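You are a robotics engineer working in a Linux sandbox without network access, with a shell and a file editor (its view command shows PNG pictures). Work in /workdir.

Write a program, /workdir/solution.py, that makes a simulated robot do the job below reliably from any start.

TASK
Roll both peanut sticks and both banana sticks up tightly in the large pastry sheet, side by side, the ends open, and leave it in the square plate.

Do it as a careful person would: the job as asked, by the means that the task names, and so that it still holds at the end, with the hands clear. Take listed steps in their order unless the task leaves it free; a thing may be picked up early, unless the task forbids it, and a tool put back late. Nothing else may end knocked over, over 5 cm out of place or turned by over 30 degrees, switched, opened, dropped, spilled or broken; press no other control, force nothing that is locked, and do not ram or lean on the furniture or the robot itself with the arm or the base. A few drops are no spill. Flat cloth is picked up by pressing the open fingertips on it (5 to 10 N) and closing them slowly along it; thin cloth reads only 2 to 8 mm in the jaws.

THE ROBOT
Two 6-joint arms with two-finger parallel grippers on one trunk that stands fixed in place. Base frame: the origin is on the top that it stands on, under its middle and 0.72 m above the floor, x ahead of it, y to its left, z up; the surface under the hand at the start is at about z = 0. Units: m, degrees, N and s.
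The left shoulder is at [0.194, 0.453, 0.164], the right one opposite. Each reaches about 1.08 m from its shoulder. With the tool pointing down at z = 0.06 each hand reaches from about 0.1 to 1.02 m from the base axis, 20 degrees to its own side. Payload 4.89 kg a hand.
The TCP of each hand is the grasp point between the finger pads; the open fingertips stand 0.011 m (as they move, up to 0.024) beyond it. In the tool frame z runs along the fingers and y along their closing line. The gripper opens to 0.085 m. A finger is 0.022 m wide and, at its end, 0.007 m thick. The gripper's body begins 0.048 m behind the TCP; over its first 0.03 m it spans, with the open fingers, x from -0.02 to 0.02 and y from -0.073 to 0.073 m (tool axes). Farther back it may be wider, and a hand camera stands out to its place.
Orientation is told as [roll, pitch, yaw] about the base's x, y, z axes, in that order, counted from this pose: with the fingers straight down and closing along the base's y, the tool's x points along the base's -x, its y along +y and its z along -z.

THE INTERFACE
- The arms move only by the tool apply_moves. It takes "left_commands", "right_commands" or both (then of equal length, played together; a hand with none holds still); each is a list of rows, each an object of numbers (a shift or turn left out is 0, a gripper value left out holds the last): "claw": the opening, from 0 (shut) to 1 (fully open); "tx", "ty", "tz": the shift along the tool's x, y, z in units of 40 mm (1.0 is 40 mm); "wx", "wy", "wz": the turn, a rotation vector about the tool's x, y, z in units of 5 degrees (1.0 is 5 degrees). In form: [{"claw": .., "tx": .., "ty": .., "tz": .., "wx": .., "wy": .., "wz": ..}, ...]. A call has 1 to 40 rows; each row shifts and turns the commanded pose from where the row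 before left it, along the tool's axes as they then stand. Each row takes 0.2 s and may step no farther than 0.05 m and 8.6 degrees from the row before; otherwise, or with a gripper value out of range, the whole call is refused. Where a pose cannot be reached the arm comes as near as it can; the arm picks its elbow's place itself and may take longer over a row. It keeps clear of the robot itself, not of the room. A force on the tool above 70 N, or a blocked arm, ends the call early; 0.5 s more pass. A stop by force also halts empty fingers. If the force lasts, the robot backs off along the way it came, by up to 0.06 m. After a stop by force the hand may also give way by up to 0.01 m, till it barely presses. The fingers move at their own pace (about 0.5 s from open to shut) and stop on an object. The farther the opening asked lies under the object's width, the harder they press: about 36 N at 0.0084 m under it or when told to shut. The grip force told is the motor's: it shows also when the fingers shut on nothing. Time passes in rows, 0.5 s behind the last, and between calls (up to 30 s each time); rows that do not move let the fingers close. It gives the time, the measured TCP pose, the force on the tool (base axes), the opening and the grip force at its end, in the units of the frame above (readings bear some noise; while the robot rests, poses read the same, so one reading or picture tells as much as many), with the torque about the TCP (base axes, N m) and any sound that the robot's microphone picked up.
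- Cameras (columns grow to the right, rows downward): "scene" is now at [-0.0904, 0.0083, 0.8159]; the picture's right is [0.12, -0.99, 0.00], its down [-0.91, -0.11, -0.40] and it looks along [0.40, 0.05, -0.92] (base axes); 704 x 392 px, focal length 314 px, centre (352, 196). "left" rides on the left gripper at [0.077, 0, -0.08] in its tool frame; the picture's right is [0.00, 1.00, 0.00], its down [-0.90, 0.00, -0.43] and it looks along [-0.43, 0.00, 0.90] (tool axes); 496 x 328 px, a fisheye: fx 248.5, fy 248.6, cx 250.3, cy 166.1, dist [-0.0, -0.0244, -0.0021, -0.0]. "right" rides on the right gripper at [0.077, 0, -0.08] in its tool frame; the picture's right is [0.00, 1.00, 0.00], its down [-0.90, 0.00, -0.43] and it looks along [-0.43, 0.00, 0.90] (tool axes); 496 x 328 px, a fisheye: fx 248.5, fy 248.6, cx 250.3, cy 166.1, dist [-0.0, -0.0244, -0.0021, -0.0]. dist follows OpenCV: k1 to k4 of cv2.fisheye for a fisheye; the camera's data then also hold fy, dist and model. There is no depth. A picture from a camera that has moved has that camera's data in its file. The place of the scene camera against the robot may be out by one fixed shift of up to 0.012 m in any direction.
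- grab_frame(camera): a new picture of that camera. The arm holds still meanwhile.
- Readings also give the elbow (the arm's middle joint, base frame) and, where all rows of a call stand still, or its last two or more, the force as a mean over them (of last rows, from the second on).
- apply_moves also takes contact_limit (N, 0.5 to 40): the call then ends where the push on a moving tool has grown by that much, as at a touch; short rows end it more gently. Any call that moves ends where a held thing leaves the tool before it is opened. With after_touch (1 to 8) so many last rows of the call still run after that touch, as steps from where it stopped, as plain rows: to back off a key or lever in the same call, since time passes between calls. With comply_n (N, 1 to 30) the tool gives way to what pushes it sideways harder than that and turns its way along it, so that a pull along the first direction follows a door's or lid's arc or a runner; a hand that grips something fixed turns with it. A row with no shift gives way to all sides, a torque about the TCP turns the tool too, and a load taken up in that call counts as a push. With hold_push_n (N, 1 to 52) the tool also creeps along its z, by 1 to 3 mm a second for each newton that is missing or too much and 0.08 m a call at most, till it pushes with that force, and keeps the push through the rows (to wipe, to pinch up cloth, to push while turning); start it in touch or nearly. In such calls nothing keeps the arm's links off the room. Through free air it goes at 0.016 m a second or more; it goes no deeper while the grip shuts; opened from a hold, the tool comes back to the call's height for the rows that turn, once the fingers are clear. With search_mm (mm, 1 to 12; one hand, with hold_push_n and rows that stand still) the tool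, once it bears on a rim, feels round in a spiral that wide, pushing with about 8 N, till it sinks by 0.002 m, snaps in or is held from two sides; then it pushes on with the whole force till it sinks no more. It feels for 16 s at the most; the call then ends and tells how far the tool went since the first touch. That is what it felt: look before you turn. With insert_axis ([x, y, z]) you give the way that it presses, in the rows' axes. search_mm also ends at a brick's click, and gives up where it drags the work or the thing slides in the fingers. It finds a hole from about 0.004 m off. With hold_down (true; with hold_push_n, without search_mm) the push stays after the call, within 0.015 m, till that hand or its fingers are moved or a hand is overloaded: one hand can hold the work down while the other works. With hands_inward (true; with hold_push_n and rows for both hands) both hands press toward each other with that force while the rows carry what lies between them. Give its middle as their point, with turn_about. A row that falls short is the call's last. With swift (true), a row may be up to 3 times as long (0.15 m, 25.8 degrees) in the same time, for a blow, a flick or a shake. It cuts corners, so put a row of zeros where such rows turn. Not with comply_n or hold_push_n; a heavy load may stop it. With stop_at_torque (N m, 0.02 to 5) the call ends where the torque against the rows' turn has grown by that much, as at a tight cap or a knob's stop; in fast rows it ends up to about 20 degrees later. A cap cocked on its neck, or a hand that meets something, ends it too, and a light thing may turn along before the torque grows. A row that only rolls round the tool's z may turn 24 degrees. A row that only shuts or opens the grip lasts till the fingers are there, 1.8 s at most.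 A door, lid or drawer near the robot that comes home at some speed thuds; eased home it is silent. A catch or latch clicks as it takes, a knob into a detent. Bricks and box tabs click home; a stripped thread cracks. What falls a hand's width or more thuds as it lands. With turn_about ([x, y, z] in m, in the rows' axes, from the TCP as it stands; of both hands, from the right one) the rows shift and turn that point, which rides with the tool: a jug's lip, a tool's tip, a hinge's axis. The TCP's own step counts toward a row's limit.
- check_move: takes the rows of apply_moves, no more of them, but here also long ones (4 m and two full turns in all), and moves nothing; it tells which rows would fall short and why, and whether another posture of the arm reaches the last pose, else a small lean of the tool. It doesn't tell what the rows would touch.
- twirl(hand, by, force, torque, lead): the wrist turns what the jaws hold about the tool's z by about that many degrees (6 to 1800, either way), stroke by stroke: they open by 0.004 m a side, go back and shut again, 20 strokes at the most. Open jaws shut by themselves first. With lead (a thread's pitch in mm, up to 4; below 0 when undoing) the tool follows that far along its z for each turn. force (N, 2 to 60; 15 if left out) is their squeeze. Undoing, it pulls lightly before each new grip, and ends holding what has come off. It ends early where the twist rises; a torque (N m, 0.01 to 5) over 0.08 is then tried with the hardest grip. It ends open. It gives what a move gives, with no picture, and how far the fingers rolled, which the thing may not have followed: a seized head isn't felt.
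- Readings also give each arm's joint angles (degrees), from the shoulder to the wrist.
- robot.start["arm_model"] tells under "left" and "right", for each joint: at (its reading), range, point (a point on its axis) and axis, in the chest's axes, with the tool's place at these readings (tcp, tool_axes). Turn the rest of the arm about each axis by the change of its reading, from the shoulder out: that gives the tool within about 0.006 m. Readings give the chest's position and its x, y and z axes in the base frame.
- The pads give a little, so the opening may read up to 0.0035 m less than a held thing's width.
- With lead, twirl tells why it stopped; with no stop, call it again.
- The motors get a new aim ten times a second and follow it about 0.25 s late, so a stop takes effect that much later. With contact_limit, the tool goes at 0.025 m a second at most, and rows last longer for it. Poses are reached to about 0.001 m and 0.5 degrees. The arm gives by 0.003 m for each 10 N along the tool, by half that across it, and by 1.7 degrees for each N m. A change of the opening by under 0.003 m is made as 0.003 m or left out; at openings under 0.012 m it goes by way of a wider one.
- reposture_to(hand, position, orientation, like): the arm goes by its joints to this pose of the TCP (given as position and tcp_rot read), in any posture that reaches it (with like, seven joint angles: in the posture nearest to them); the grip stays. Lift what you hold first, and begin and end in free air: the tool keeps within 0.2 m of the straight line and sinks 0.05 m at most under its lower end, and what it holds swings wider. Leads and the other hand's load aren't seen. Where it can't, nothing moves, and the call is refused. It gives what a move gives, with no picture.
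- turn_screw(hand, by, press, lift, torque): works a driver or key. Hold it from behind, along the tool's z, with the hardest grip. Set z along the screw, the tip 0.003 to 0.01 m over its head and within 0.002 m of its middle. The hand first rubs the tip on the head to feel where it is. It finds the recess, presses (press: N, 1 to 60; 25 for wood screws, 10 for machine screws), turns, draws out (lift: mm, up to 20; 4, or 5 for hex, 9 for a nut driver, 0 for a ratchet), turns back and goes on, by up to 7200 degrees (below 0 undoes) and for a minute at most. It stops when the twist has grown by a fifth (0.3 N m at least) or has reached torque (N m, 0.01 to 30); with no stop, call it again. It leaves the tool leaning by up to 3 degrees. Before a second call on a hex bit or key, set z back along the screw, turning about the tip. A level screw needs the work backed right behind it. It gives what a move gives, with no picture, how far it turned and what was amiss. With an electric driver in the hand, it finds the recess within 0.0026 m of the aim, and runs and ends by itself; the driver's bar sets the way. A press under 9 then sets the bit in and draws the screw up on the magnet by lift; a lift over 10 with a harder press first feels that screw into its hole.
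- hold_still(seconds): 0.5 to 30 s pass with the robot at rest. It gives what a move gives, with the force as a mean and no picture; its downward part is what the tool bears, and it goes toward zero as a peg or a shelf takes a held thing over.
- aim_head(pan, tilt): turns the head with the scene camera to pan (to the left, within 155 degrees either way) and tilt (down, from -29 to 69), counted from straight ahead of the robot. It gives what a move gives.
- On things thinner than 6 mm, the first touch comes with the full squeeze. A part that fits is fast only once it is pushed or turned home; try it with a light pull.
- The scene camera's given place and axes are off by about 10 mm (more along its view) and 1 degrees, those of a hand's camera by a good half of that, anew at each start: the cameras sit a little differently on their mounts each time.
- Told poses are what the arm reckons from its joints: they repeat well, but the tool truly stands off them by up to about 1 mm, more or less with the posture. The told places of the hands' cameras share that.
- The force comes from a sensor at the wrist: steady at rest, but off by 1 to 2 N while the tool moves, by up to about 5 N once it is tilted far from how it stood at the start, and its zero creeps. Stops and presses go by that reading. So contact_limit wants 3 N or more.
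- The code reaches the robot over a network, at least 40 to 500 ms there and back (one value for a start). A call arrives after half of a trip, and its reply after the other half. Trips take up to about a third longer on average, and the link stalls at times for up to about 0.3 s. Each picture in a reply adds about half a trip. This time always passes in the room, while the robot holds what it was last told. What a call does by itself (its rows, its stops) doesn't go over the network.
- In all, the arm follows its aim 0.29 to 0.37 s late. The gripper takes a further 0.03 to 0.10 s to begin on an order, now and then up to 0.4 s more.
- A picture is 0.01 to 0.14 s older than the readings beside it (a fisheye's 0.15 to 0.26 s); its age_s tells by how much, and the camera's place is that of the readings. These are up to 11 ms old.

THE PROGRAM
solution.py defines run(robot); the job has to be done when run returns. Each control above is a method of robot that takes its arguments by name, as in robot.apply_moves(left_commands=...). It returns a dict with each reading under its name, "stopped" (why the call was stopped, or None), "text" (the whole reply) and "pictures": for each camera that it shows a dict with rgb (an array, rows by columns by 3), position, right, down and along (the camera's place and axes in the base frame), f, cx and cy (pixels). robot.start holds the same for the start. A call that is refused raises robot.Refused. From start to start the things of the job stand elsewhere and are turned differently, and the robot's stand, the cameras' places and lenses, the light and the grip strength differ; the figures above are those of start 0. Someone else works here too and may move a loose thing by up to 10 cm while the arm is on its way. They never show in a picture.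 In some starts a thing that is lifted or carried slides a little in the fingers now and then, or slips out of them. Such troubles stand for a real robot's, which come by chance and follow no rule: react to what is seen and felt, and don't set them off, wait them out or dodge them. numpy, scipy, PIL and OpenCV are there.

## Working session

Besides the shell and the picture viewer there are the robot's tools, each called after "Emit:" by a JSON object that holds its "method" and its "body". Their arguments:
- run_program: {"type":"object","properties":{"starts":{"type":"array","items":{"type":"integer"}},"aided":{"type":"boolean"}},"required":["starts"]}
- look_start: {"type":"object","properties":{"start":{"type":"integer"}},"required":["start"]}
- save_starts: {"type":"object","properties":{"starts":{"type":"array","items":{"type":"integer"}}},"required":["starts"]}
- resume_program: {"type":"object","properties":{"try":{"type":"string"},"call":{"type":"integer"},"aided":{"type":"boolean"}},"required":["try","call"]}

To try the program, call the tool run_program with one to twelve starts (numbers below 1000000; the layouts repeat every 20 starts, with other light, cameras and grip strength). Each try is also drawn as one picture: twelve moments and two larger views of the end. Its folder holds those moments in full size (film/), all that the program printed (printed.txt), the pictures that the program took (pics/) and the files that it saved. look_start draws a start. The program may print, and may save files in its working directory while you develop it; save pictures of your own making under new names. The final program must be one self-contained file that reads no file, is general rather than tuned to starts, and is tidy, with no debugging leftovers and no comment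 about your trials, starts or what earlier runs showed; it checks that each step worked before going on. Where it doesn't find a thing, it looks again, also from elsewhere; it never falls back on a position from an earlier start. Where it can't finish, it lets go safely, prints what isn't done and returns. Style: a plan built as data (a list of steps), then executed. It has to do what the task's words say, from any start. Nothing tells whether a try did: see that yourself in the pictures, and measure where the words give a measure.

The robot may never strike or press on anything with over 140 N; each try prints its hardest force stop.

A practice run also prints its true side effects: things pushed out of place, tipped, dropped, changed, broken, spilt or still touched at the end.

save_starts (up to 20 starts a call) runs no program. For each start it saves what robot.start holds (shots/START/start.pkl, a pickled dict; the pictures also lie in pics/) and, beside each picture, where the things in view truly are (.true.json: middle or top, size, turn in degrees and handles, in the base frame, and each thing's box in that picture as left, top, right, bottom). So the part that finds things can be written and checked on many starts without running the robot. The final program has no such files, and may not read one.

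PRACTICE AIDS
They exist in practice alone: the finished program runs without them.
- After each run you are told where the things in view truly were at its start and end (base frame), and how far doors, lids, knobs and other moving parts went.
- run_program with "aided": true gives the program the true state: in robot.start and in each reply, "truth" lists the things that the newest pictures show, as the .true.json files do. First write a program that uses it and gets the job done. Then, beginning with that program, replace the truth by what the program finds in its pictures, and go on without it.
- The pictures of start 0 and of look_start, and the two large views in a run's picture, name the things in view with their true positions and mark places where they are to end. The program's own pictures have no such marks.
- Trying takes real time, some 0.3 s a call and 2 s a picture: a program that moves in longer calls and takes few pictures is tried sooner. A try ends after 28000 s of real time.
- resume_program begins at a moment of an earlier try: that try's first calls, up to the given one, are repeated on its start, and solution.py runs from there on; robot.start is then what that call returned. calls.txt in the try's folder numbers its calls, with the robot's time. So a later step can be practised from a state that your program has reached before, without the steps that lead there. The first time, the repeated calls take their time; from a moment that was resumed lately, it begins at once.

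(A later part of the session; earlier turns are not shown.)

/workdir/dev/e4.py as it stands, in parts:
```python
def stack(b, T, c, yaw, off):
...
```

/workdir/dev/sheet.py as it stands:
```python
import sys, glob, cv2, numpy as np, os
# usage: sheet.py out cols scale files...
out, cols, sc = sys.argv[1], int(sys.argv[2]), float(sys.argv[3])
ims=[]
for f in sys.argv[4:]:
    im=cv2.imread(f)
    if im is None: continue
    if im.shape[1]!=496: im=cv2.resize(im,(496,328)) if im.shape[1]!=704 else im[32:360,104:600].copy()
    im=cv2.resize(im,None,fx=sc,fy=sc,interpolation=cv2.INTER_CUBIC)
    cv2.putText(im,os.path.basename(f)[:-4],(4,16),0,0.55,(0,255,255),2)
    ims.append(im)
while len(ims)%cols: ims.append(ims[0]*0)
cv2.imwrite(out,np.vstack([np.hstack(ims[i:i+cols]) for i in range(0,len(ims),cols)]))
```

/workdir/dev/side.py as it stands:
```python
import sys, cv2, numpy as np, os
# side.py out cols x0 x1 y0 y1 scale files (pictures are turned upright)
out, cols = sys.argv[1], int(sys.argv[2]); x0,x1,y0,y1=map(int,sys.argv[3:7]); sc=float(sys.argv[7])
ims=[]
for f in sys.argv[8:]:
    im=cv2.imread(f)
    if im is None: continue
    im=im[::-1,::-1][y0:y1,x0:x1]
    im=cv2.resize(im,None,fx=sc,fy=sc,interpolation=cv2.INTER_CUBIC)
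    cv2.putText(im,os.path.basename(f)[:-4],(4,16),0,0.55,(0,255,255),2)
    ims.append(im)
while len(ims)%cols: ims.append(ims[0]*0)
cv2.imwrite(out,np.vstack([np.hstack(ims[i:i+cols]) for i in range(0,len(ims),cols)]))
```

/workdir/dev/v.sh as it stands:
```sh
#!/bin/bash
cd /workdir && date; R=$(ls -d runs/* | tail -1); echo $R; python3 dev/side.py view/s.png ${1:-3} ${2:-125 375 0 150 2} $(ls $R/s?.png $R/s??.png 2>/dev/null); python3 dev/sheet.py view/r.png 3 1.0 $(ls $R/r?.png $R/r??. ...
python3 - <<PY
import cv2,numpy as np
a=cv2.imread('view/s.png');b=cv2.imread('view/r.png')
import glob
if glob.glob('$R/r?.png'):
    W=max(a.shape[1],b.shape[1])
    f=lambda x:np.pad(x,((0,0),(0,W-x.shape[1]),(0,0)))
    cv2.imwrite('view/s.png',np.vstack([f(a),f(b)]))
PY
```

Emit:
{"method": "resume_program", "body": {"try": "021_start3", "call": 54, "aided": true}}

```text
start 3: the program ran to its end; ended at 110 s after 17 calls; force stops 0; side effects: big wrapper is still touched; picture: runs/022_start3/film.png
truly, at the start (base frame, m): plate top [0.48, -0.201, 0.004], turned 90.0 degrees; large pastry sheet middle [0.25, 0.001, 0.008], its own corners [[0.15, 0.062, 0.008], [0.152, -0.063, 0.008], [0.35, -0.06, 0.008], [0.348, 0.065, 0.008]], 100% lying open; peanut stick middle [0.235, 0.275, 0.012], turned 3.0 degrees; peanut stick middle [0.237, 0.234, 0.012], turned 3.0 degrees; banana stick middle [0.24, 0.193, 0.012], turned 3.0 degrees; banana stick middle [0.242, 0.152, 0.012], turned 3.0 degrees; wide bowl middle [0.462, 0.023, 0.041], turned 90.0 degrees; peanut roll middle [0.538, -0.141, 0.011], turned 126.0 degrees; pastry wrapper middle [0.483, 0.01, 0.011], its own corners [[0.51, -0.009, 0.022], [0.496, 0.035, 0.009], [0.455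, 0.027, 0.008], [0.466, -0.011, 0.01]], 100% lying open; peanut roll middle [0.53, -0.147, 0.009], turned 123.0 degrees; pastry wrapper middle [0.475, -0.001, 0.008], its own corners [[0.499, -0.017, 0.019], [0.501, 0.021, 0.006], [0.445, 0.015, 0.005], [0.454, -0.022, 0.01]], 100% lying open; pastry wrapper middle [0.48, 0.016, 0.009], its own corners [[0.514, -0.002, 0.023], [0.493, 0.041, 0.008], [0.448, 0.034, 0.006], [0.462, -0.008, 0.008]], 100% lying open; peanut roll middle [0.521, -0.154, 0.009], turned 123.0 degrees; pastry wrapper middle [0.498, 0.038, 0.01], its own corners [[0.517, 0.018, 0.02], [0.508, 0.061, 0.027], [0.481, 0.057, 0.004], [0.481, 0.012, 0.004]], 93% lying open; pastry wrapper middle [0.484, 0.023, 0.008], its own corners [[0.517, 0.007, 0.022], [0.499, 0.046, 0.011], [0.452, 0.038, 0.006], [0.464, -0.001, 0.008]], 100% lying open; peanut roll middle [0.619, 0.031, 0.009], turned 106.0 degrees
truly, at the end (base frame, m): plate top [0.48, -0.201, 0.004], turned 90.0 degrees; large pastry sheet middle [0.253, -0.002, 0.034], its own corners [[0.311, -0.019, 0.051], [0.193, 0.002, 0.061], [0.193, 0.026, 0.051], [0.312, 0.01, 0.035]], 26% lying open; peanut stick middle [0.251, -0.007, 0.049], turned 167.0 degrees; peanut stick middle [0.249, -0.003, 0.033], turned 179.0 degrees; banana stick middle [0.251, -0.015, 0.017], turned 176.0 degrees; banana stick middle [0.251, 0.001, 0.017], turned 176.0 degrees; rolling board middle [0.25, 0.001, 0.004], turned -89.0 degrees; wide bowl middle [0.462, 0.023, 0.041], turned 90.0 degrees; filling tray middle [0.239, 0.213, 0.006], turned -87.0 degrees; pastry wrapper middle [0.481, 0.027, 0.007], its own corners [[0.516, 0.016, 0.02], [0.495, 0.056, 0.012], [0.445, 0.035, 0.005], [0.463, 0.0,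 0.008]], 100% lying open; pastry wrapper middle [0.484, 0.023, 0.008], its own corners [[0.517, 0.007, 0.022], [0.499, 0.046, 0.011], [0.452, 0.038, 0.006], [0.464, -0.001, 0.008]], 100% lying open; pastry wrapper middle [0.498, 0.038, 0.01], its own corners [[0.517, 0.018, 0.02], [0.508, 0.061, 0.027], [0.481, 0.057, 0.004], [0.481, 0.012, 0.004]], 93% lying open; ribbed bowl middle [0.47, 0.179, 0.041], turned 90.0 degrees; square plate middle [0.48, -0.201, 0.018], turned 90.0 degrees; peanut roll middle [0.514, -0.165, 0.009], turned 123.0 degrees; peanut roll middle [0.521, -0.154, 0.009], turned 123.0 degrees
 left rows=7 t=99.4 real=24.4 p=[ 0.2508 -0.0212  0.1144] err=[0.3 0.  0.1] rot=[1.3, -0.2, 179.9] F=[0.1, -1.0, -0.4] T=[0.18, 0.01, 0.0] w=0.0011 gf=38.6 
    sheet [[93, -61, 37], [93, 60, 39], [101, 60, 96], [101, -63, 95]] top 0.097 open 0.26
     [('p', 105, 3, 33, 180.0, 0), ('p', 122, 3, 33, 180.0, 0), ('b', 105, 0, 17, -180.0, 0), ('b', 122, 1, 17, -180.0, 0)]
[6] over left rows=6 t=101.4 real=22.8 p=[0.2507 0.0429 0.0686] err=[0.2 0.5 0.7] rot=[31.3, -0.2, 179.7] F=[-0.2, -1.9, 0.7] T=[0.33, 0.0, 0.03] w=0.0011 gf=38.7 
    sheet [[97, -61, 38], [98, 60, 41], [153, 60, 51], [153, -61, 38]] top 0.054 open 0.31
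     [('p', 105, 3, 33, 180.0, 0), ('p', 122, 3, 33, 180.0, 0), ('b', 105, 0, 17, -180.0, 0), ('b', 122, 1, 17, -180.0, 0)]
[9] open left rows=7 t=104.7 real=13.7 p=[0.2507 0.0434 0.0823] err=[ 0.2 -0.6 -0.3] rot=[0.0, 0.2, -179.6] F=[0.6, -0.3, 0.0] T=[0.03, 0.08, -0.01] w=0.0396 gf=0.0 
    sheet [[97, -62, 39], [98, 60, 40], [145, 62, 30], [146, -62, 26]] top 0.048 open 0.3
     [('p', 105, 3, 33, 180.0, 0), ('p', 122, 3, 33, 180.0, 0), ('b', 105, 0, 17, -180.0, 0), ('b', 122, 1, 17, -180.0, 0)]
[11] straddle left rows=7 t=107.0 real=12.2 p=[ 0.2499 -0.001   0.0327] err=[-0.6 -1.  -1. ] rot=[0.0, 0.2, -179.6] F=[0.2, -0.8, 0.6] T=[0.13, 0.05, 0.01] w=0.0455 gf=0.1 
    sheet [[102, -61, 40], [106, 61, 41], [145, 61, 20], [150, -61, 23]] top 0.045 open 0.27
     [('p', 105, 3, 33, 180.0, 0), ('p', 121, 3, 33, -180.0, 0), ('b', 105, 0, 17, -180.0, 0), ('b', 121, 1, 17, -180.0, 0)]
[13] grip left rows=4 t=108.8 real=26.4 p=[ 0.2511 -0.0018  0.0351] err=[ 0.6  0.2 -0.2] rot=[-0.1, 0.0, 179.8] F=[-0.1, -0.9, 0.4] T=[0.07, -0.02, -0.01] w=0.0352 gf=3.6 stopped in row 4 (left hand): the held thing left the tool; the commanded pose is now the measured one
    sheet [[103, -62, 40], [107, 60, 42], [145, 59, 19], [146, -61, 20]] top 0.044 open 0.24
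     [('p', 106, 2, 33, 180.0, 0), ('p', 122, 3, 33, 180.0, 0), ('b', 106, 0, 17, 180.0, 0), ('b', 122, 1, 17, 180.0, 0)]
[15] lift left rows=2 t=110.1 real=20.5 p=[ 0.2502 -0.0023  0.0687] err=[-0.3 -0.3  0.4] rot=[0.0, 0.1, 179.8] F=[0.0, -0.8, -0.1] T=[0.12, 0.0, -0.02] w=0.0344 gf=0.2 stopped in row 2 (left hand): the held thing left the tool; the commanded pose is now the measured one
    sheet [[97, -60, 51], [118, 58, 61], [141, 58, 50], [126, -61, 35]] top 0.063 open 0.26
     [('p', 109, 0, 49, 167.0, 173), ('p', 113, 2, 33, 179.0, 173), ('b', 101, 1, 17, 176.0, 1), ('b', 117, 0, 17, 176.0, 0)]
```

```bash
cd /workdir; dev/v.sh 4 "60 360 0 170 1.3"
```

```text
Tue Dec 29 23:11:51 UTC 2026
runs/022_start3
```

View /workdir/view/s.png

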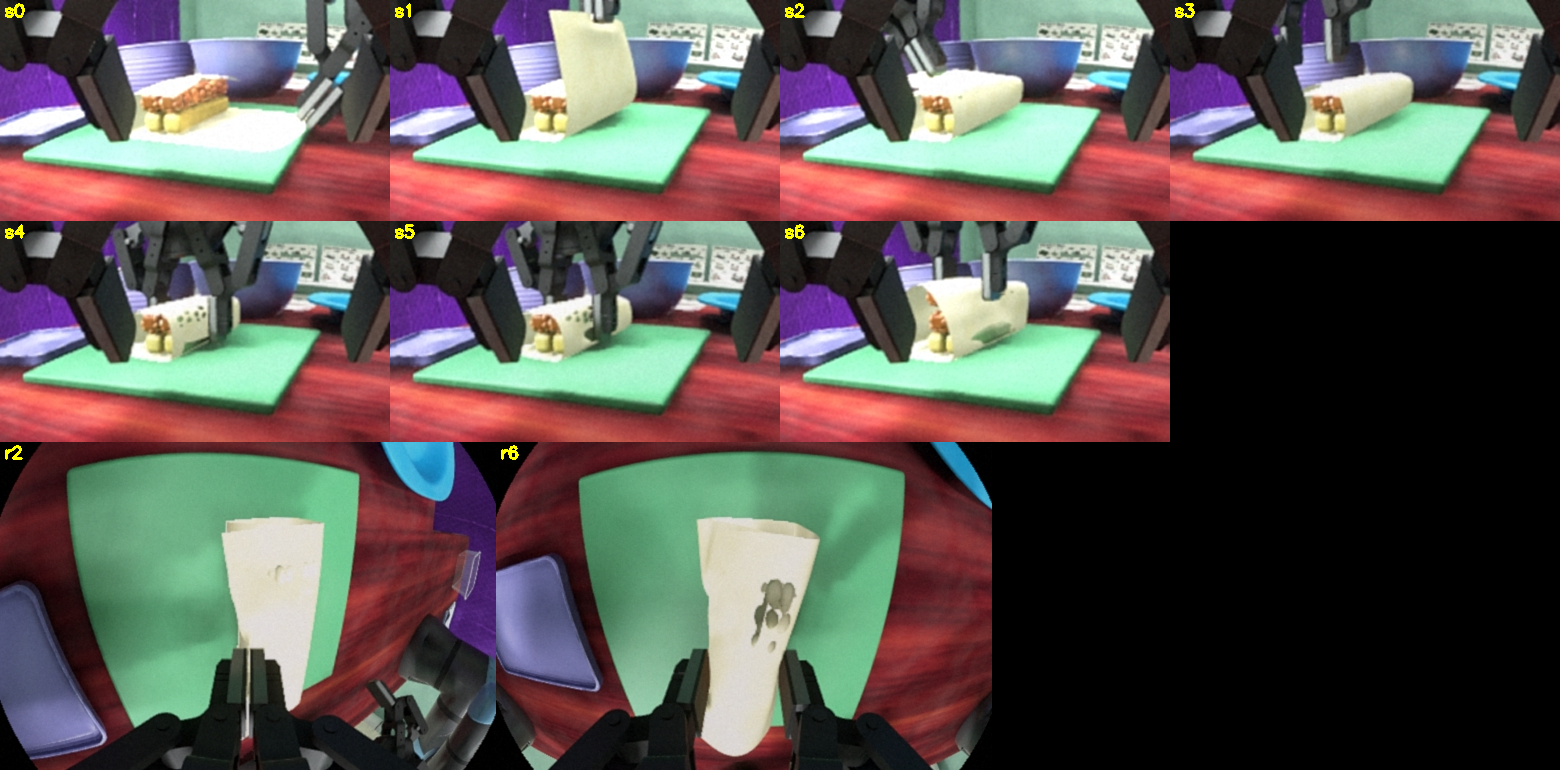

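```bash
cd /workdir; python3 dev/side.py view/s.png 4 140 250 35 125 3.6 runs/021_start3/s[056].png runs/022_start3/s[0123456].png
```

```text
(no output)
```

View /workdir/view/s.png

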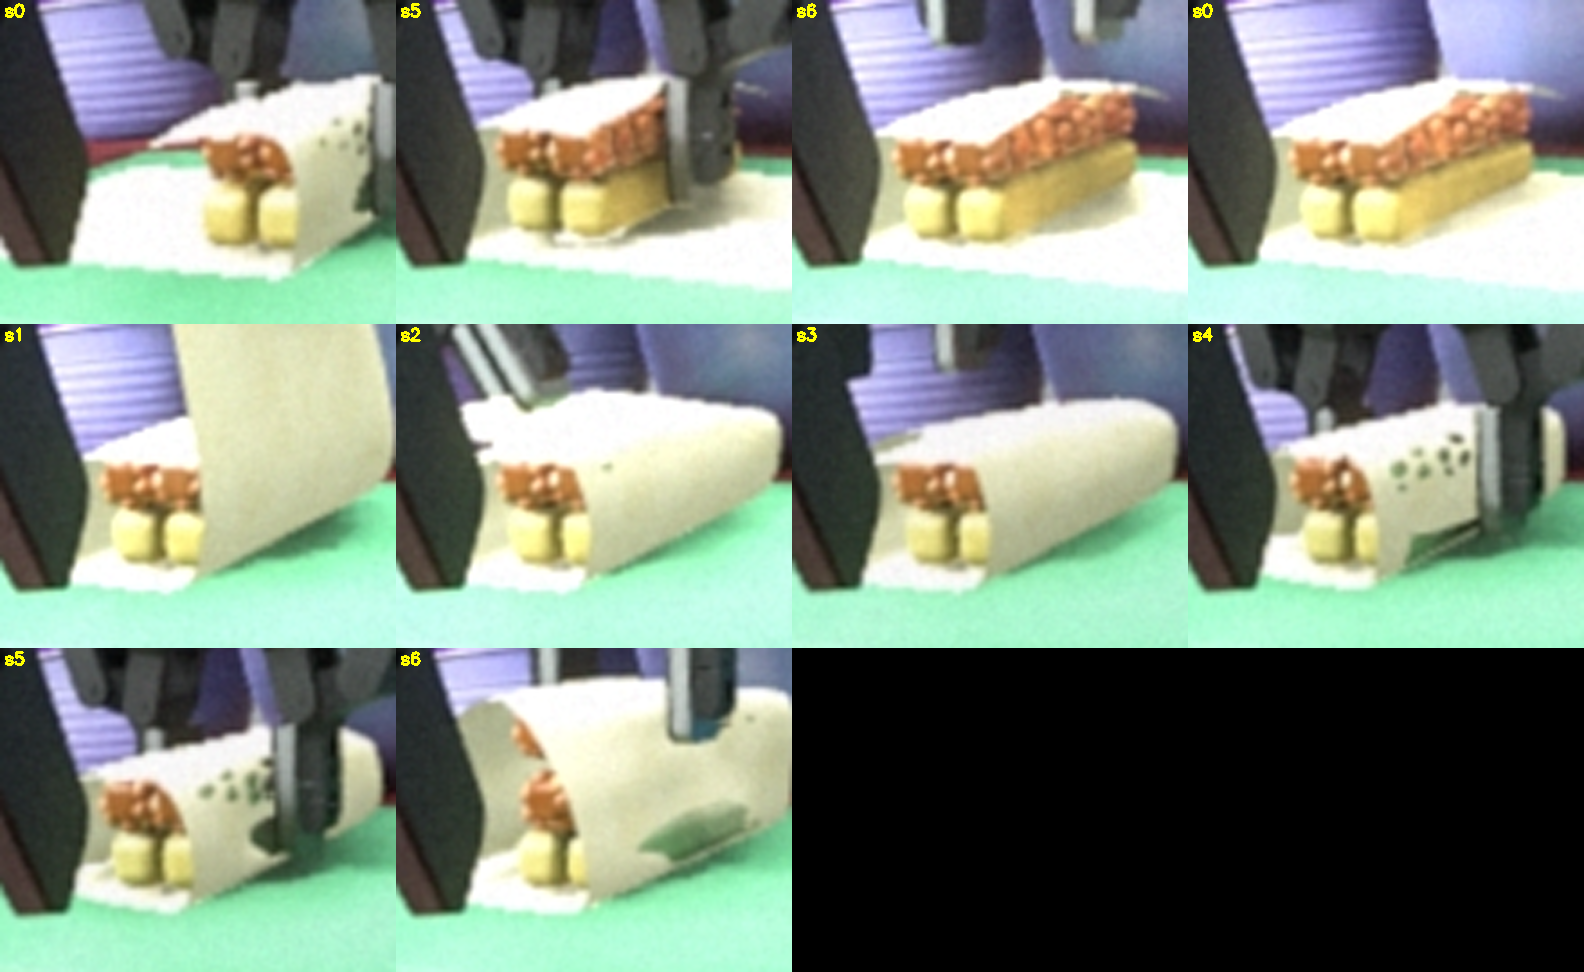

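```bash
cd /workdir; python3 - <<'E'
import pickle,json,numpy as np,cv2
ims=[]
for i in range(20):
    s=pickle.load(open(f'shots/{i}/start.pkl','rb'))
    T={}
    for c in ('scene','right','left'):
        for t in json.load(open(f'shots/{i}/pics/000_{c}.true.json'))['things']:
            T.setdefault(t['name'],{})[tuple(t.get('centre',t.get('top')))]=t
    sh=list(T['large pastry sheet'].values())[0]; C=np.array(sh['own_corners']); d=C[3]-C[0]
    pl=list(T['plate'].values())[0] if 'plate' in T else None
    ps=list(T['peanut stick'].values()); bs=list(T['banana stick'].values())
    print(i,'L',np.round(s['left_position'],2).tolist(),s['left_tcp_rot'],'R',np.round(s['right_position'],2).tolist(),s['right_tcp_rot'],'sheet',sh['centre'][:2],round(np.degrees(np.arctan2(d[1],d[0])),1),'plate',pl and pl['top'][:2],pl and pl['yaw'],'pea',np.round(np.mean([t['centre'][:2] for t in ps],0),3),ps[0]['yaw'], 'j',np.round(s['left_joint angles']).astype(int).tolist())
    im=s['pictures']['scene']['rgb'][:,:,::-1]
    if i%2==0: ims.append(cv2.resize(im[60:330,160:560],None,fx=1,fy=1))
while len(ims)%4: ims.append(ims[0]*0)
cv2.imwrite('view/a.png',np.vstack([np.hstack(ims[i:i+4]) for i in range(0,len(ims),4)]))
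E
```

```text
0 L [0.14, 0.66, 0.24] [0.0, 0.0, 0.0] R [0.47, 0.04, 0.27] [0.0, 0.0, 0.0] sheet [0.181, 0.062] 6.9 plate [0.43, -0.151] 90.0 pea [0.193 0.324] 0.0 j [-104, -41, 0, 131, 90, 90, -104]
1 L [0.35, 0.92, 0.21] [0.0, 0.0, 0.0] R [0.39, 0.02, 0.33] [-0.1, 0.0, 0.0] sheet [0.267, 0.051] 1.4 plate [0.48, -0.151] 90.0 pea [0.243 0.324] 0.0 j [-74, 12, 0, 97, 108, 90, -74]
2 L [0.5, 0.5, 0.31] [0.0, 0.0, 0.0] R [0.47, 0.0, 0.27] [0.0, 0.0, 0.0] sheet [0.248, 0.0] 0.0 plate [0.48, -0.201] 90.0 pea [0.245 0.265] 3.0 j [-28, -9, 0, 103, 94, 90, -28]
3 L [0.44, 0.41, 0.33] [0.0, -0.1, 0.1] R [0.56, -0.06, 0.29] [0.0, 0.0, 0.0] sheet [0.25, 0.001] 0.9 plate [0.48, -0.201] 90.0 pea [0.236 0.254] 3.0 j [-19, -19, 0, 108, 90, 90, -18]
4 L [0.14, 0.66, 0.33] [0.0, 0.0, 0.0] R [0.47, 0.04, 0.25] [0.0, 0.0, 0.1] sheet [0.199, 0.058] -0.9 plate [0.43, -0.151] 90.0 pea [0.186 0.308] 0.0 j [-103, -39, 0, 117, 78, 90, -103]
5 L [0.43, 0.66, 0.26] [0.0, 0.0, 0.0] R [0.47, 0.0, 0.26] [0.0, 0.0, 0.0] sheet [0.249, 0.034] 1.7 plate [0.48, -0.151] 90.0 pea [0.243 0.324] 0.0 j [-51, -8, 0, 110, 102, 90, -51]
6 L [0.43, 0.49, 0.26] [0.0, 0.0, -0.1] R [0.47, 0.02, 0.31] [0.0, 0.0, 0.0] sheet [0.244, 0.005] -8.1 plate [0.48, -0.201] 90.0 pea [0.243 0.273] 0.0 j [-32, -19, 0, 118, 99, 90, -32]
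7 L [0.26, 0.65, 0.33] [-0.1, 0.0, 0.0] R [0.47, 0.03, 0.26] [0.0, 0.0, -0.1] sheet [0.184, 0.05] -5.8 plate [0.43, -0.151] 90.0 pea [0.184 0.322] 1.0 j [-75, -30, 0, 114, 83, 90, -75]
8 L [0.35, 0.92, 0.23] [0.0, 0.0, 0.0] R [0.47, 0.0, 0.34] [0.0, 0.0, 0.0] sheet [0.246, 0.063] -3.5 plate [0.48, -0.151] 90.0 pea [0.243 0.324] 0.0 j [-73, 11, 0, 94, 105, 90, -73]
9 L [0.52, 0.55, 0.32] [0.0, 0.0, 0.0] R [0.47, 0.04, 0.26] [0.0, 0.0, -0.1] sheet [0.235, -0.003] 0.6 plate [0.48, -0.201] 90.0 pea [0.238 0.263] 4.0 j [-32, -5, 0, 98, 94, 90, -32]
10 L [0.43, 0.57, 0.31] [0.0, 0.0, 0.0] R [0.47, 0.01, 0.25] [0.0, 0.0, 0.0] sheet [0.25, 0.043] -12.3 plate [0.48, -0.151] 90.0 pea [0.241 0.312] 4.0 j [-42, -16, 0, 109, 93, 90, -41]
11 L [0.31, 0.78, 0.42] [0.0, 0.0, 0.0] R [0.47, 0.07, 0.25] [0.0, 0.0, 0.0] sheet [0.243, 0.052] -2.0 plate [0.48, -0.151] 90.0 pea [0.243 0.324] 0.0 j [-73, -9, 0, 87, 78, 90, -73]
12 L [0.55, 0.59, 0.24] [0.0, 0.0, 0.0] R [0.56, -0.02, 0.24] [0.1, 0.0, 0.0] sheet [0.269, 0.002] -0.9 plate [0.485, -0.203] 90.0 pea [0.243 0.273] 0.0 j [-34, 3, 0, 102, 105, 90, -34]
13 L [0.5, 0.47, 0.26] [0.1, 0.0, 0.1] R [0.47, -0.02, 0.34] [0.0, 0.0, 0.0] sheet [0.221, -0.03] 0.0 plate [0.43, -0.251] 90.0 pea [0.193 0.224] 0.0 j [-25, -9, 0, 110, 101, 90, -25]
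14 L [0.51, 0.4, 0.3] [0.0, 0.0, 0.0] R [0.47, -0.01, 0.26] [0.0, 0.0, 0.0] sheet [0.203, -0.035] -0.3 plate [0.43, -0.251] 90.0 pea [0.193 0.224] 0.0 j [-15, -8, 0, 104, 96, 90, -15]
15 L [0.46, 0.46, 0.25] [0.0, 0.0, 0.0] R [0.39, 0.04, 0.33] [0.1, -0.1, 0.0] sheet [0.235, -0.013] -16.7 plate [0.48, -0.201] 90.0 pea [0.243 0.273] 0.0 j [-25, -14, 0, 117, 103, 90, -25]
16 L [0.55, 0.57, 0.27] [0.0, 0.0, 0.0] R [0.56, 0.01, 0.24] [0.0, 0.0, 0.0] sheet [0.256, 0.012] -5.8 plate [0.48, -0.201] 90.0 pea [0.243 0.273] 0.0 j [-33, 1, 0, 100, 102, 90, -33]
17 L [0.52, 0.51, 0.27] [0.0, 0.0, 0.0] R [0.47, 0.03, 0.29] [0.0, 0.0, 0.0] sheet [0.249, 0.003] -2.3 plate [0.48, -0.201] 90.0 pea [0.243 0.273] 0.0 j [-27, -5, 0, 106, 102, 90, -27]
18 L [0.51, 0.63, 0.29] [0.1, 0.0, -0.1] R [0.47, -0.02, 0.28] [0.0, 0.0, 0.0] sheet [0.235, -0.007] -5.8 plate [0.488, -0.205] 89.0 pea [0.243 0.273] 0.0 j [-41, -2, 0, 100, 98, 90, -41]
19 L [0.49, 0.5, 0.32] [0.0, 0.0, 0.0] R [0.47, -0.0, 0.34] [0.0, 0.0, 0.0] sheet [0.251, -0.006] 2.9 plate [0.48, -0.201] 90.0 pea [0.243 0.273] 0.0 j [-29, -10, 0, 104, 93, 90, -29]
```

View /workdir/view/a.png

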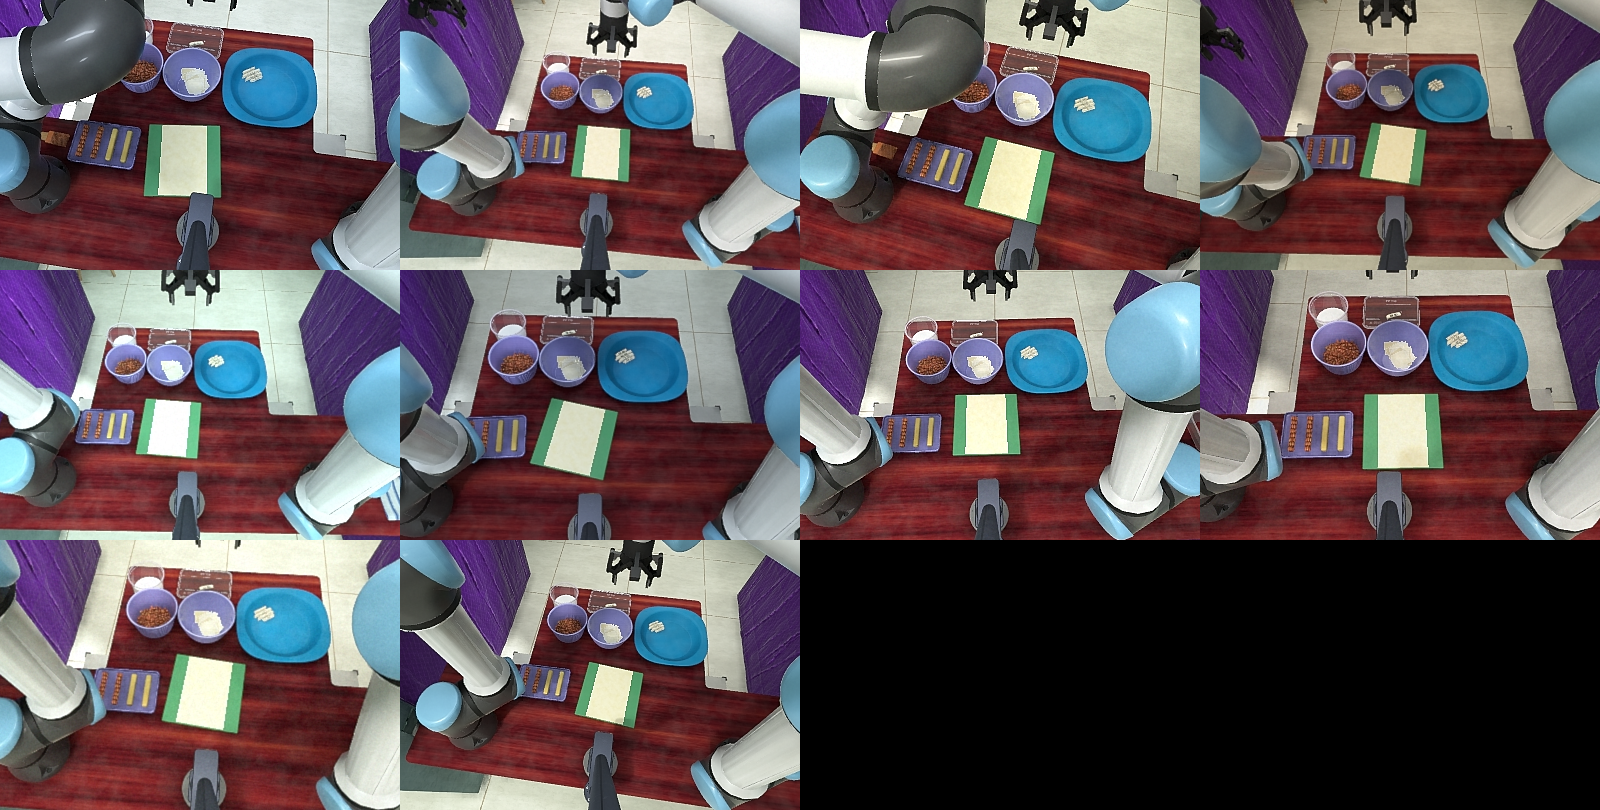

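View /workdir/runs/022_start3/film.png

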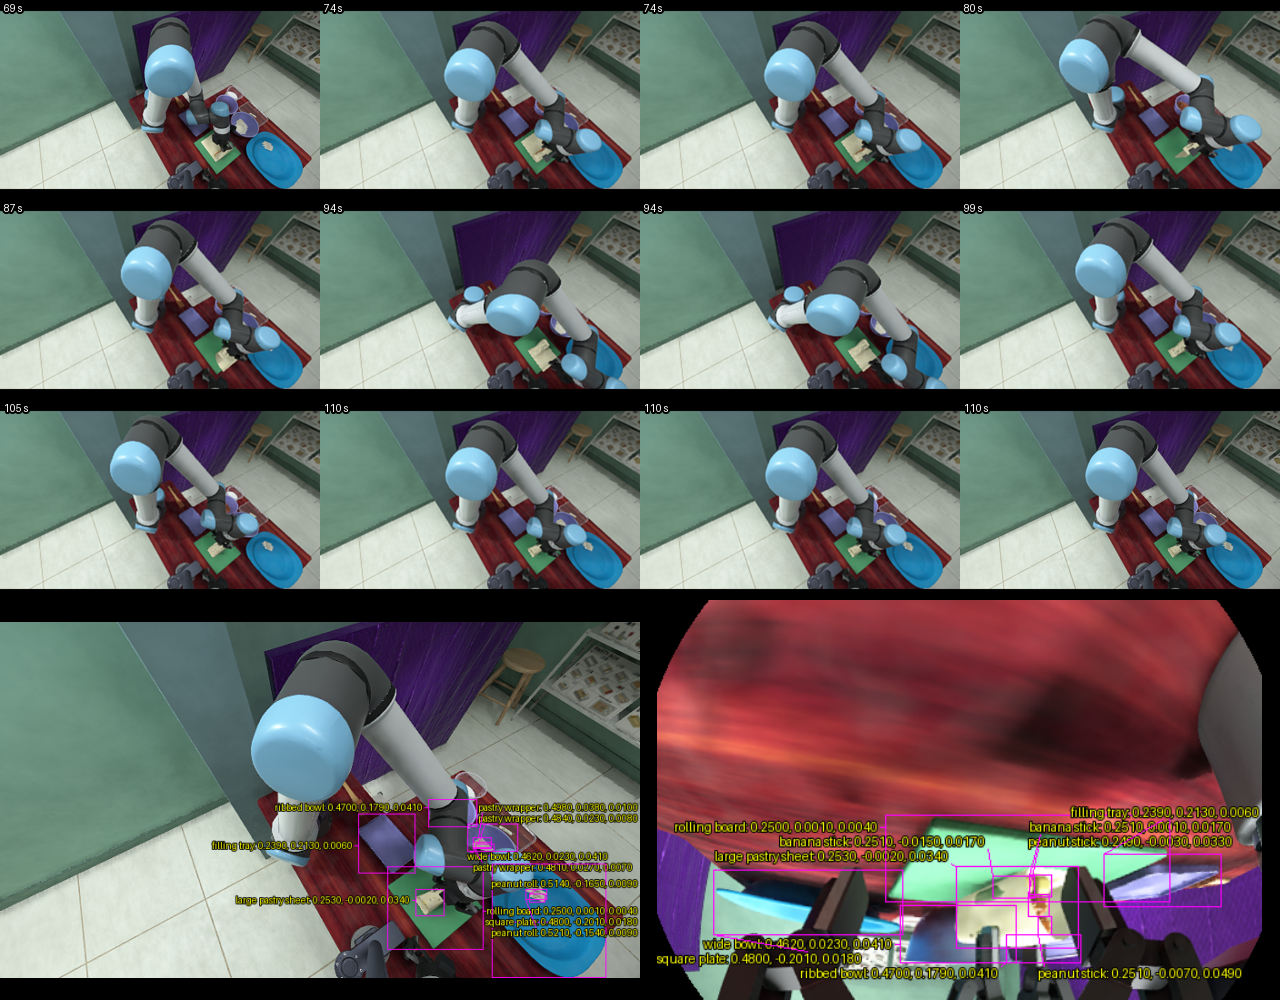

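```bash
cd /workdir; python3 - <<'E'
import pickle,json,numpy as np,cv2
def ortho(p,z,x0,x1,y0,y1,res):
    xs=np.arange(x1,x0,-res); ys=np.arange(y1,y0,-res)
    X,Y=np.meshgrid(xs,ys,indexing='ij')
    D=np.stack([X,Y,np.full_like(X,z)],-1)-np.array(p['position'])
    a=D@np.array(p['right']);b=D@np.array(p['down']);c=D@np.array(p['along'])
    u=p['cx']+p['f']*a/c; v=p['cy']+p['f']*b/c
    im=cv2.remap(p['rgb'][:,:,::-1].copy(),u.astype('f4'),v.astype('f4'),cv2.INTER_LINEAR)
    for y in np.arange(np.ceil(y0*2)/2,y1,0.5):
        j=int((y1-y)/res); im[:,j]=(0,255,255); cv2.putText(im,f'{y:.1f}',(j+2,12),0,0.4,(0,255,255))
    for x in np.arange(np.ceil(x0*2)/2,x1,0.5):
        j=min(int((x1-x)/res),len(im)-1); im[j]=(0,255,255); cv2.putText(im,f'{x:.1f}',(2,j-2),0,0.4,(0,255,255))
    return im
ims=[]
for i in (0,1,2,8,13,11):
    s=pickle.load(open(f'shots/{i}/start.pkl','rb')); p=s['pictures']['scene']
    ims.append(ortho(p,-0.72,-0.4,1.6,-1.6,1.6,0.006))
print({k:(v if k!='rgb' else v.shape) for k,v in s['pictures']['left'].items()})
print({k:(v if k!='rgb' else v.shape) for k,v in s['pictures']['scene'].items()}); print(list(s.keys()))
cv2.imwrite('view/a.png',np.vstack([np.hstack(ims[i:i+3]) for i in range(0,len(ims),3)]))
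E
```

```text
{'position': array([0.2306, 0.7826, 0.5031]), 'right': array([-2.e-04,  1.e+00, -4.e-04]), 'down': array([9.019e-01, 4.000e-04, 4.320e-01]), 'along': array([ 4.320e-01, -3.000e-04, -9.019e-01]), 'f': 248.5, 'cx': 250.3, 'cy': 166.1, 'fy': 248.6, 'dist': array([-0.    , -0.0244, -0.0021, -0.    ]), 'model': 'fisheye', 'age_s': 0.228, 'rgb': (328, 496, 3)}
{'position': array([-0.086 ,  0.0088,  0.8193]), 'right': array([ 0.118, -0.993,  0.   ]), 'down': array([-0.8892, -0.1057, -0.4451]), 'along': array([ 0.442 ,  0.0525, -0.8955]), 'f': 266.4, 'cx': 352.0, 'cy': 196.0, 'age_s': 0.037, 'rgb': (392, 704, 3)}
['stopped', 'text', 'time_s', 'left_position', 'left_tcp_rot', 'left_contact_force', 'left_torque', 'left_width', 'left_finger_force', 'left_joint angles', 'left_elbow', 'right_position', 'right_tcp_rot', 'right_contact_force', 'right_torque', 'right_width', 'right_finger_force', 'right_joint angles', 'right_elbow', 'chest position', 'chest axes', 'head pan, tilt', 'pictures', 'arm_model']
```

View /workdir/view/a.png

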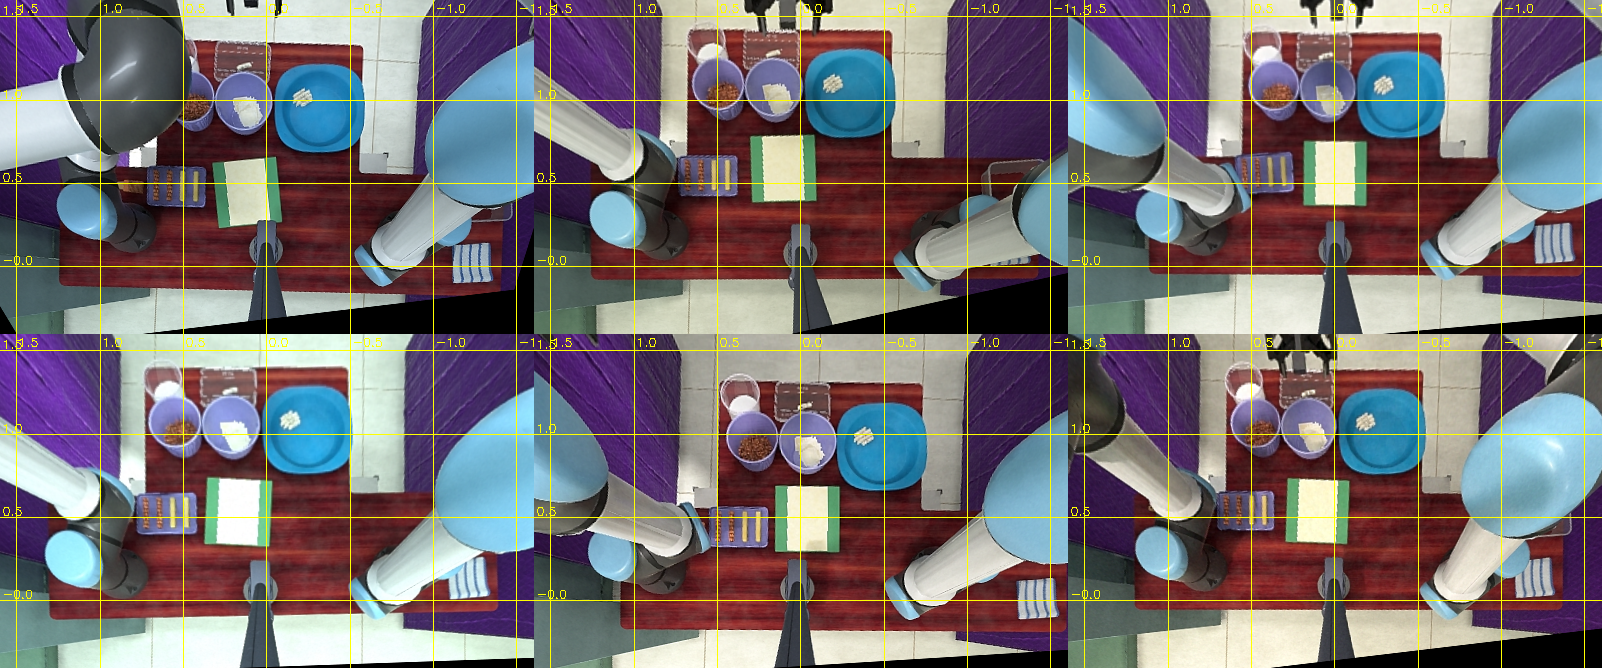

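```bash
cd /workdir; python3 - <<'E'
import cv2,numpy as np
r=[]
for i in (1,11,0):
    a=cv2.imread(f'shots/{i}/pics/000_scene.png'); b=cv2.imread(f'shots/{i}/pics/000_left.png')
    r.append(np.hstack([a,np.pad(b,((0,64),(0,0),(0,0)))]))
cv2.imwrite('view/a.png',np.vstack(r))
E
head -c 1500 runs/002_start1/printed.txt; grep -n "go" runs/002_start1/solution.py | tail -12
```

```text
<class 'list'> ['Refused', 'start']
right [0.243, 0.221, 0.012] 0 every row is in reach
right [0.243, 0.221, 0.012] 180 every row is in reach
right [0.243, 0.344, 0.012] 0 right hand would fall short: row 1, 2, 3 (row 1: the arm would meet the other arm; short by 0.074 m and 0.0 degrees; no clear posture reaches the last pose from here)
right [0.243, 0.344, 0.012] 180 right hand would fall short: row 1, 2, 3 (row 1: the arm would meet the other arm; short by 0.071 m and 17.0 degrees; no clear posture reaches the last pose from here)
left [0.243, 0.221, 0.012] 0 every row is in reach
left [0.243, 0.221, 0.012] -179 every row is in reach
left [0.243, 0.344, 0.012] 0 left hand would fall short: row 1, 2, 3 (row 1: the arm would meet the robot's body; short by 0.107 m and 0.0 degrees; no clear posture reaches the last pose from here; it does with the tool turned by [0.0, 15.0, 0.0] degrees about the base axes)
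left [0.243, 0.344, 0.012] -179 left hand would fall short: row 1, 2, 3 (row 1: the arm would meet the robot's body; short by 0.107 m and 17.0 degrees; another posture of the arm reaches the last pose)
{'stopped': None, 'left hand would fall short': "row 1, 2, 3 (row 1: the arm would meet the robot's body; short by 0.107 m and 17.0 degrees; another posture of the arm reaches the last pose)", 'truth': [{'name': 'plate', 'top': [0.48, -0.151, 0.004], 'size': [0.137, 0.137], 'yaw': 90.0}, {'name': 'large pastry sheet', 'centre': [0.267, 0.051, 0.008], 'corners': [[0.166, 0.11154:    def go(s, h, way, tag='', **kw):
68:    def go2(s, wl, wr, tag='', **kw):
120:    r = b.go('right', dict(p=c + [0.03, 0, 0.12], R=rpy()))
123:    b.go('right', dict(p=c + [0.07, 0, 0.05], R=rpy()))
125:    b.go('right', [dict(p=c + [0.03, -0.03, 0.12], R=rpy(0, 0, 90)), dict(p=c + [0.0, -0.09, 0.04], R=rpy(35, 0, 0) @ R0.T @ rpy(0, 0, 90))])
128:    b.go('right', [dict(p=c + [0.0, 0, 0.1], R=rpy(0, 0, 90), w=0.04), dict(p=c + [0.0, 0, 0.04])])
129:    r = b.go('right', [dict(p=c + [0.0, 0, 0.0], step=0.003)], contact_limit=4)
131:    b.go('right', [dict(n=3)])
133:    b.go('right', [dict(n=5)], hold_push_n=7)
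134:    b.go('right', [dict(n=10, w0=0.04, w=0.0)], hold_push_n=7)
136:    b.go('right', [dict(p=c + [0, 0, 0.06], step=0.01)])
138:    b.go('right', [dict(p=c + [0, 0, 0.03], step=0.01), dict(w=0.05, n=3), dict(p=c + [0, 0, 0.1], step=0.02)])
```

View /workdir/view/a.png

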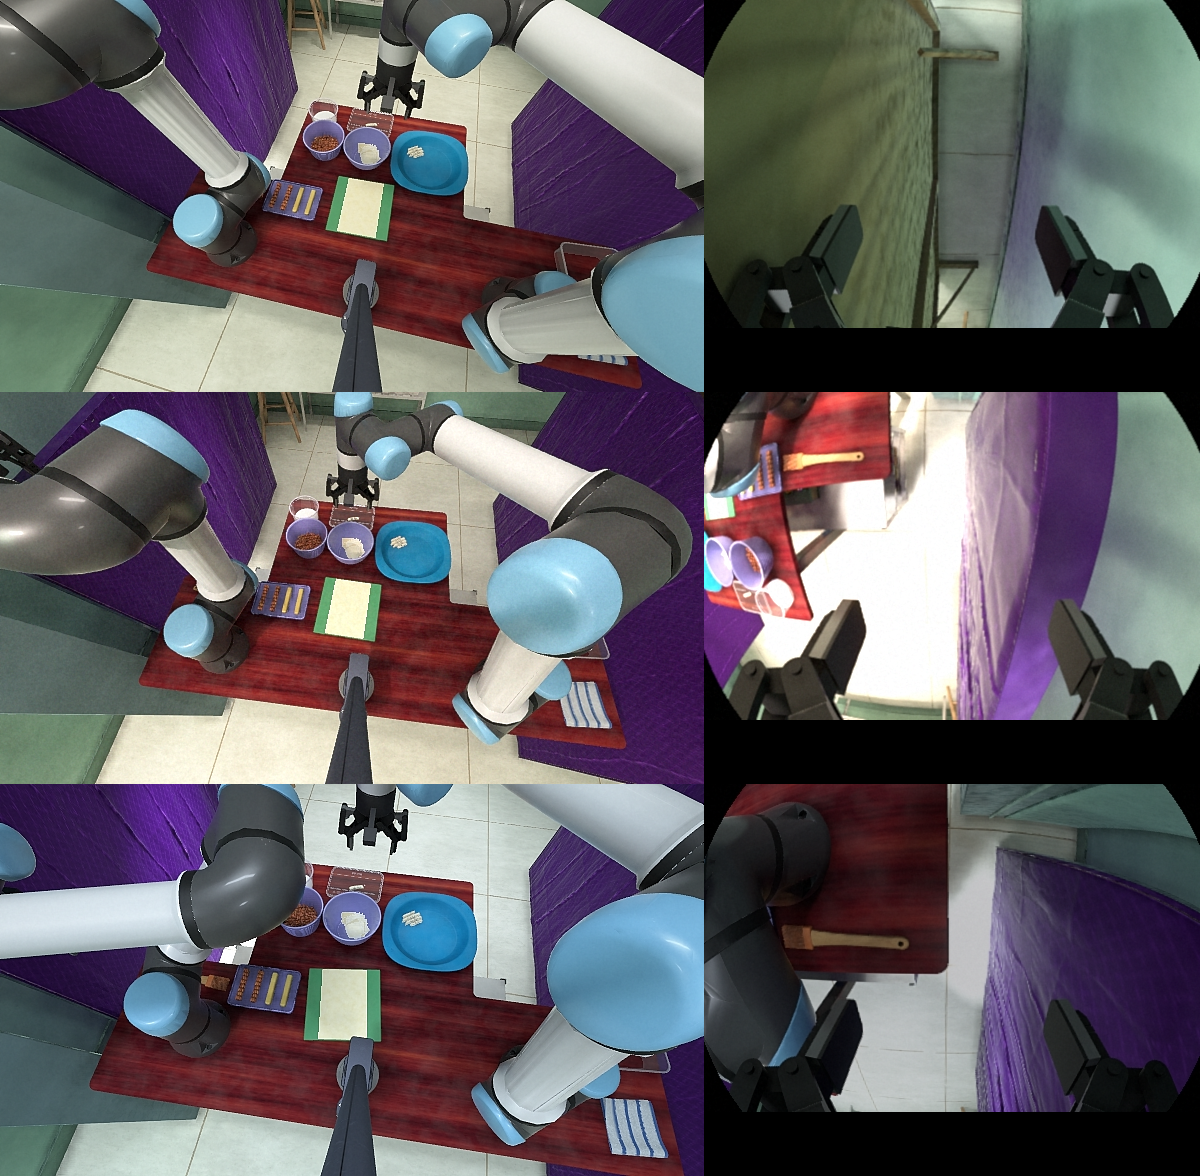

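```bash
cd /workdir; grep -l -i "blocked" runs/*/printed.txt; grep -i -B2 -A1 "blocked" runs/*/printed.txt | cut -c1-330 | head -12; python3 - <<'E'
import pickle,numpy as np
s=pickle.load(open('shots/0/start.pkl','rb'))
import pprint; pprint.pprint(s['arm_model']['left'],width=200)
E
```

```text
runs/004_start3/printed.txt
runs/004_start3/printed.txt-right (0.193, 0.224) 0 ['0:row 3, 4  the other arm 0.049', '15:row 3, 4  the other arm 0.032', '30:row 3  the other arm 0.009']
runs/004_start3/printed.txt-right (0.193, 0.224) 179 ['0:row 3, 4  the other arm 0.049', '15:row 3, 4  the other arm 0.032', '30:row 3  the other arm 0.008']
runs/004_start3/printed.txt:[87]  left rows=5 t=28.2 real=2.7 p=[0.162  0.6806 0.4008] err=[ 22.  -19.4   0.8] rot=[0.1, -0.4, 0.0] F=[0.1, -0.2, 0.2] w=0.0851 gf=0.1 stop=stopped in row 5 (left hand): the arm was blocked; the commanded pose is now the measured one pics=[]
runs/004_start3/printed.txt-[-97.6, -32.5, 0.0, 104.6, 72.1, 89.6, -97.7]
{'at': [-103.95, -41.2, 0.0, 131.45, 90.26, 89.96, -103.96],
 'axis': [[0.0, 0.0, -1.0], [-0.9705, -0.241, 0.0], [0.0, 0.0, 0.0], [-0.9705, -0.241, 0.0], [0.9705, 0.241, 0.0], [-0.241, 0.9705, 0.0002], [-0.0006, -0.0004, 1.0]],
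 'point': [[0.06, 0.42, 0.0], [0.1939, 0.4533, 0.0], [0.1939, 0.4533, 0.0], [0.1343, 0.15, 0.3198], [0.0398, 0.5305, 0.3181], [0.163, 0.5611, 0.3181], [0.139, 0.6582, 0.2181]],
 'range': [[-170.0, 170.0], [-95.0, 112.0], [0.0, 0.0], [2.0, 164.0], [-66.0, 273.0], [-170.0, 170.0], [-175.0, 175.0]],
 'slides': [False, False, False, False, False, False, False],
 'tcp': [0.1391, 0.6582, 0.0761],
 'tool_axes': [[-1.0, 0.0003, -0.0006], [0.0003, 1.0, 0.0004], [0.0006, 0.0004, -1.0]]}
```

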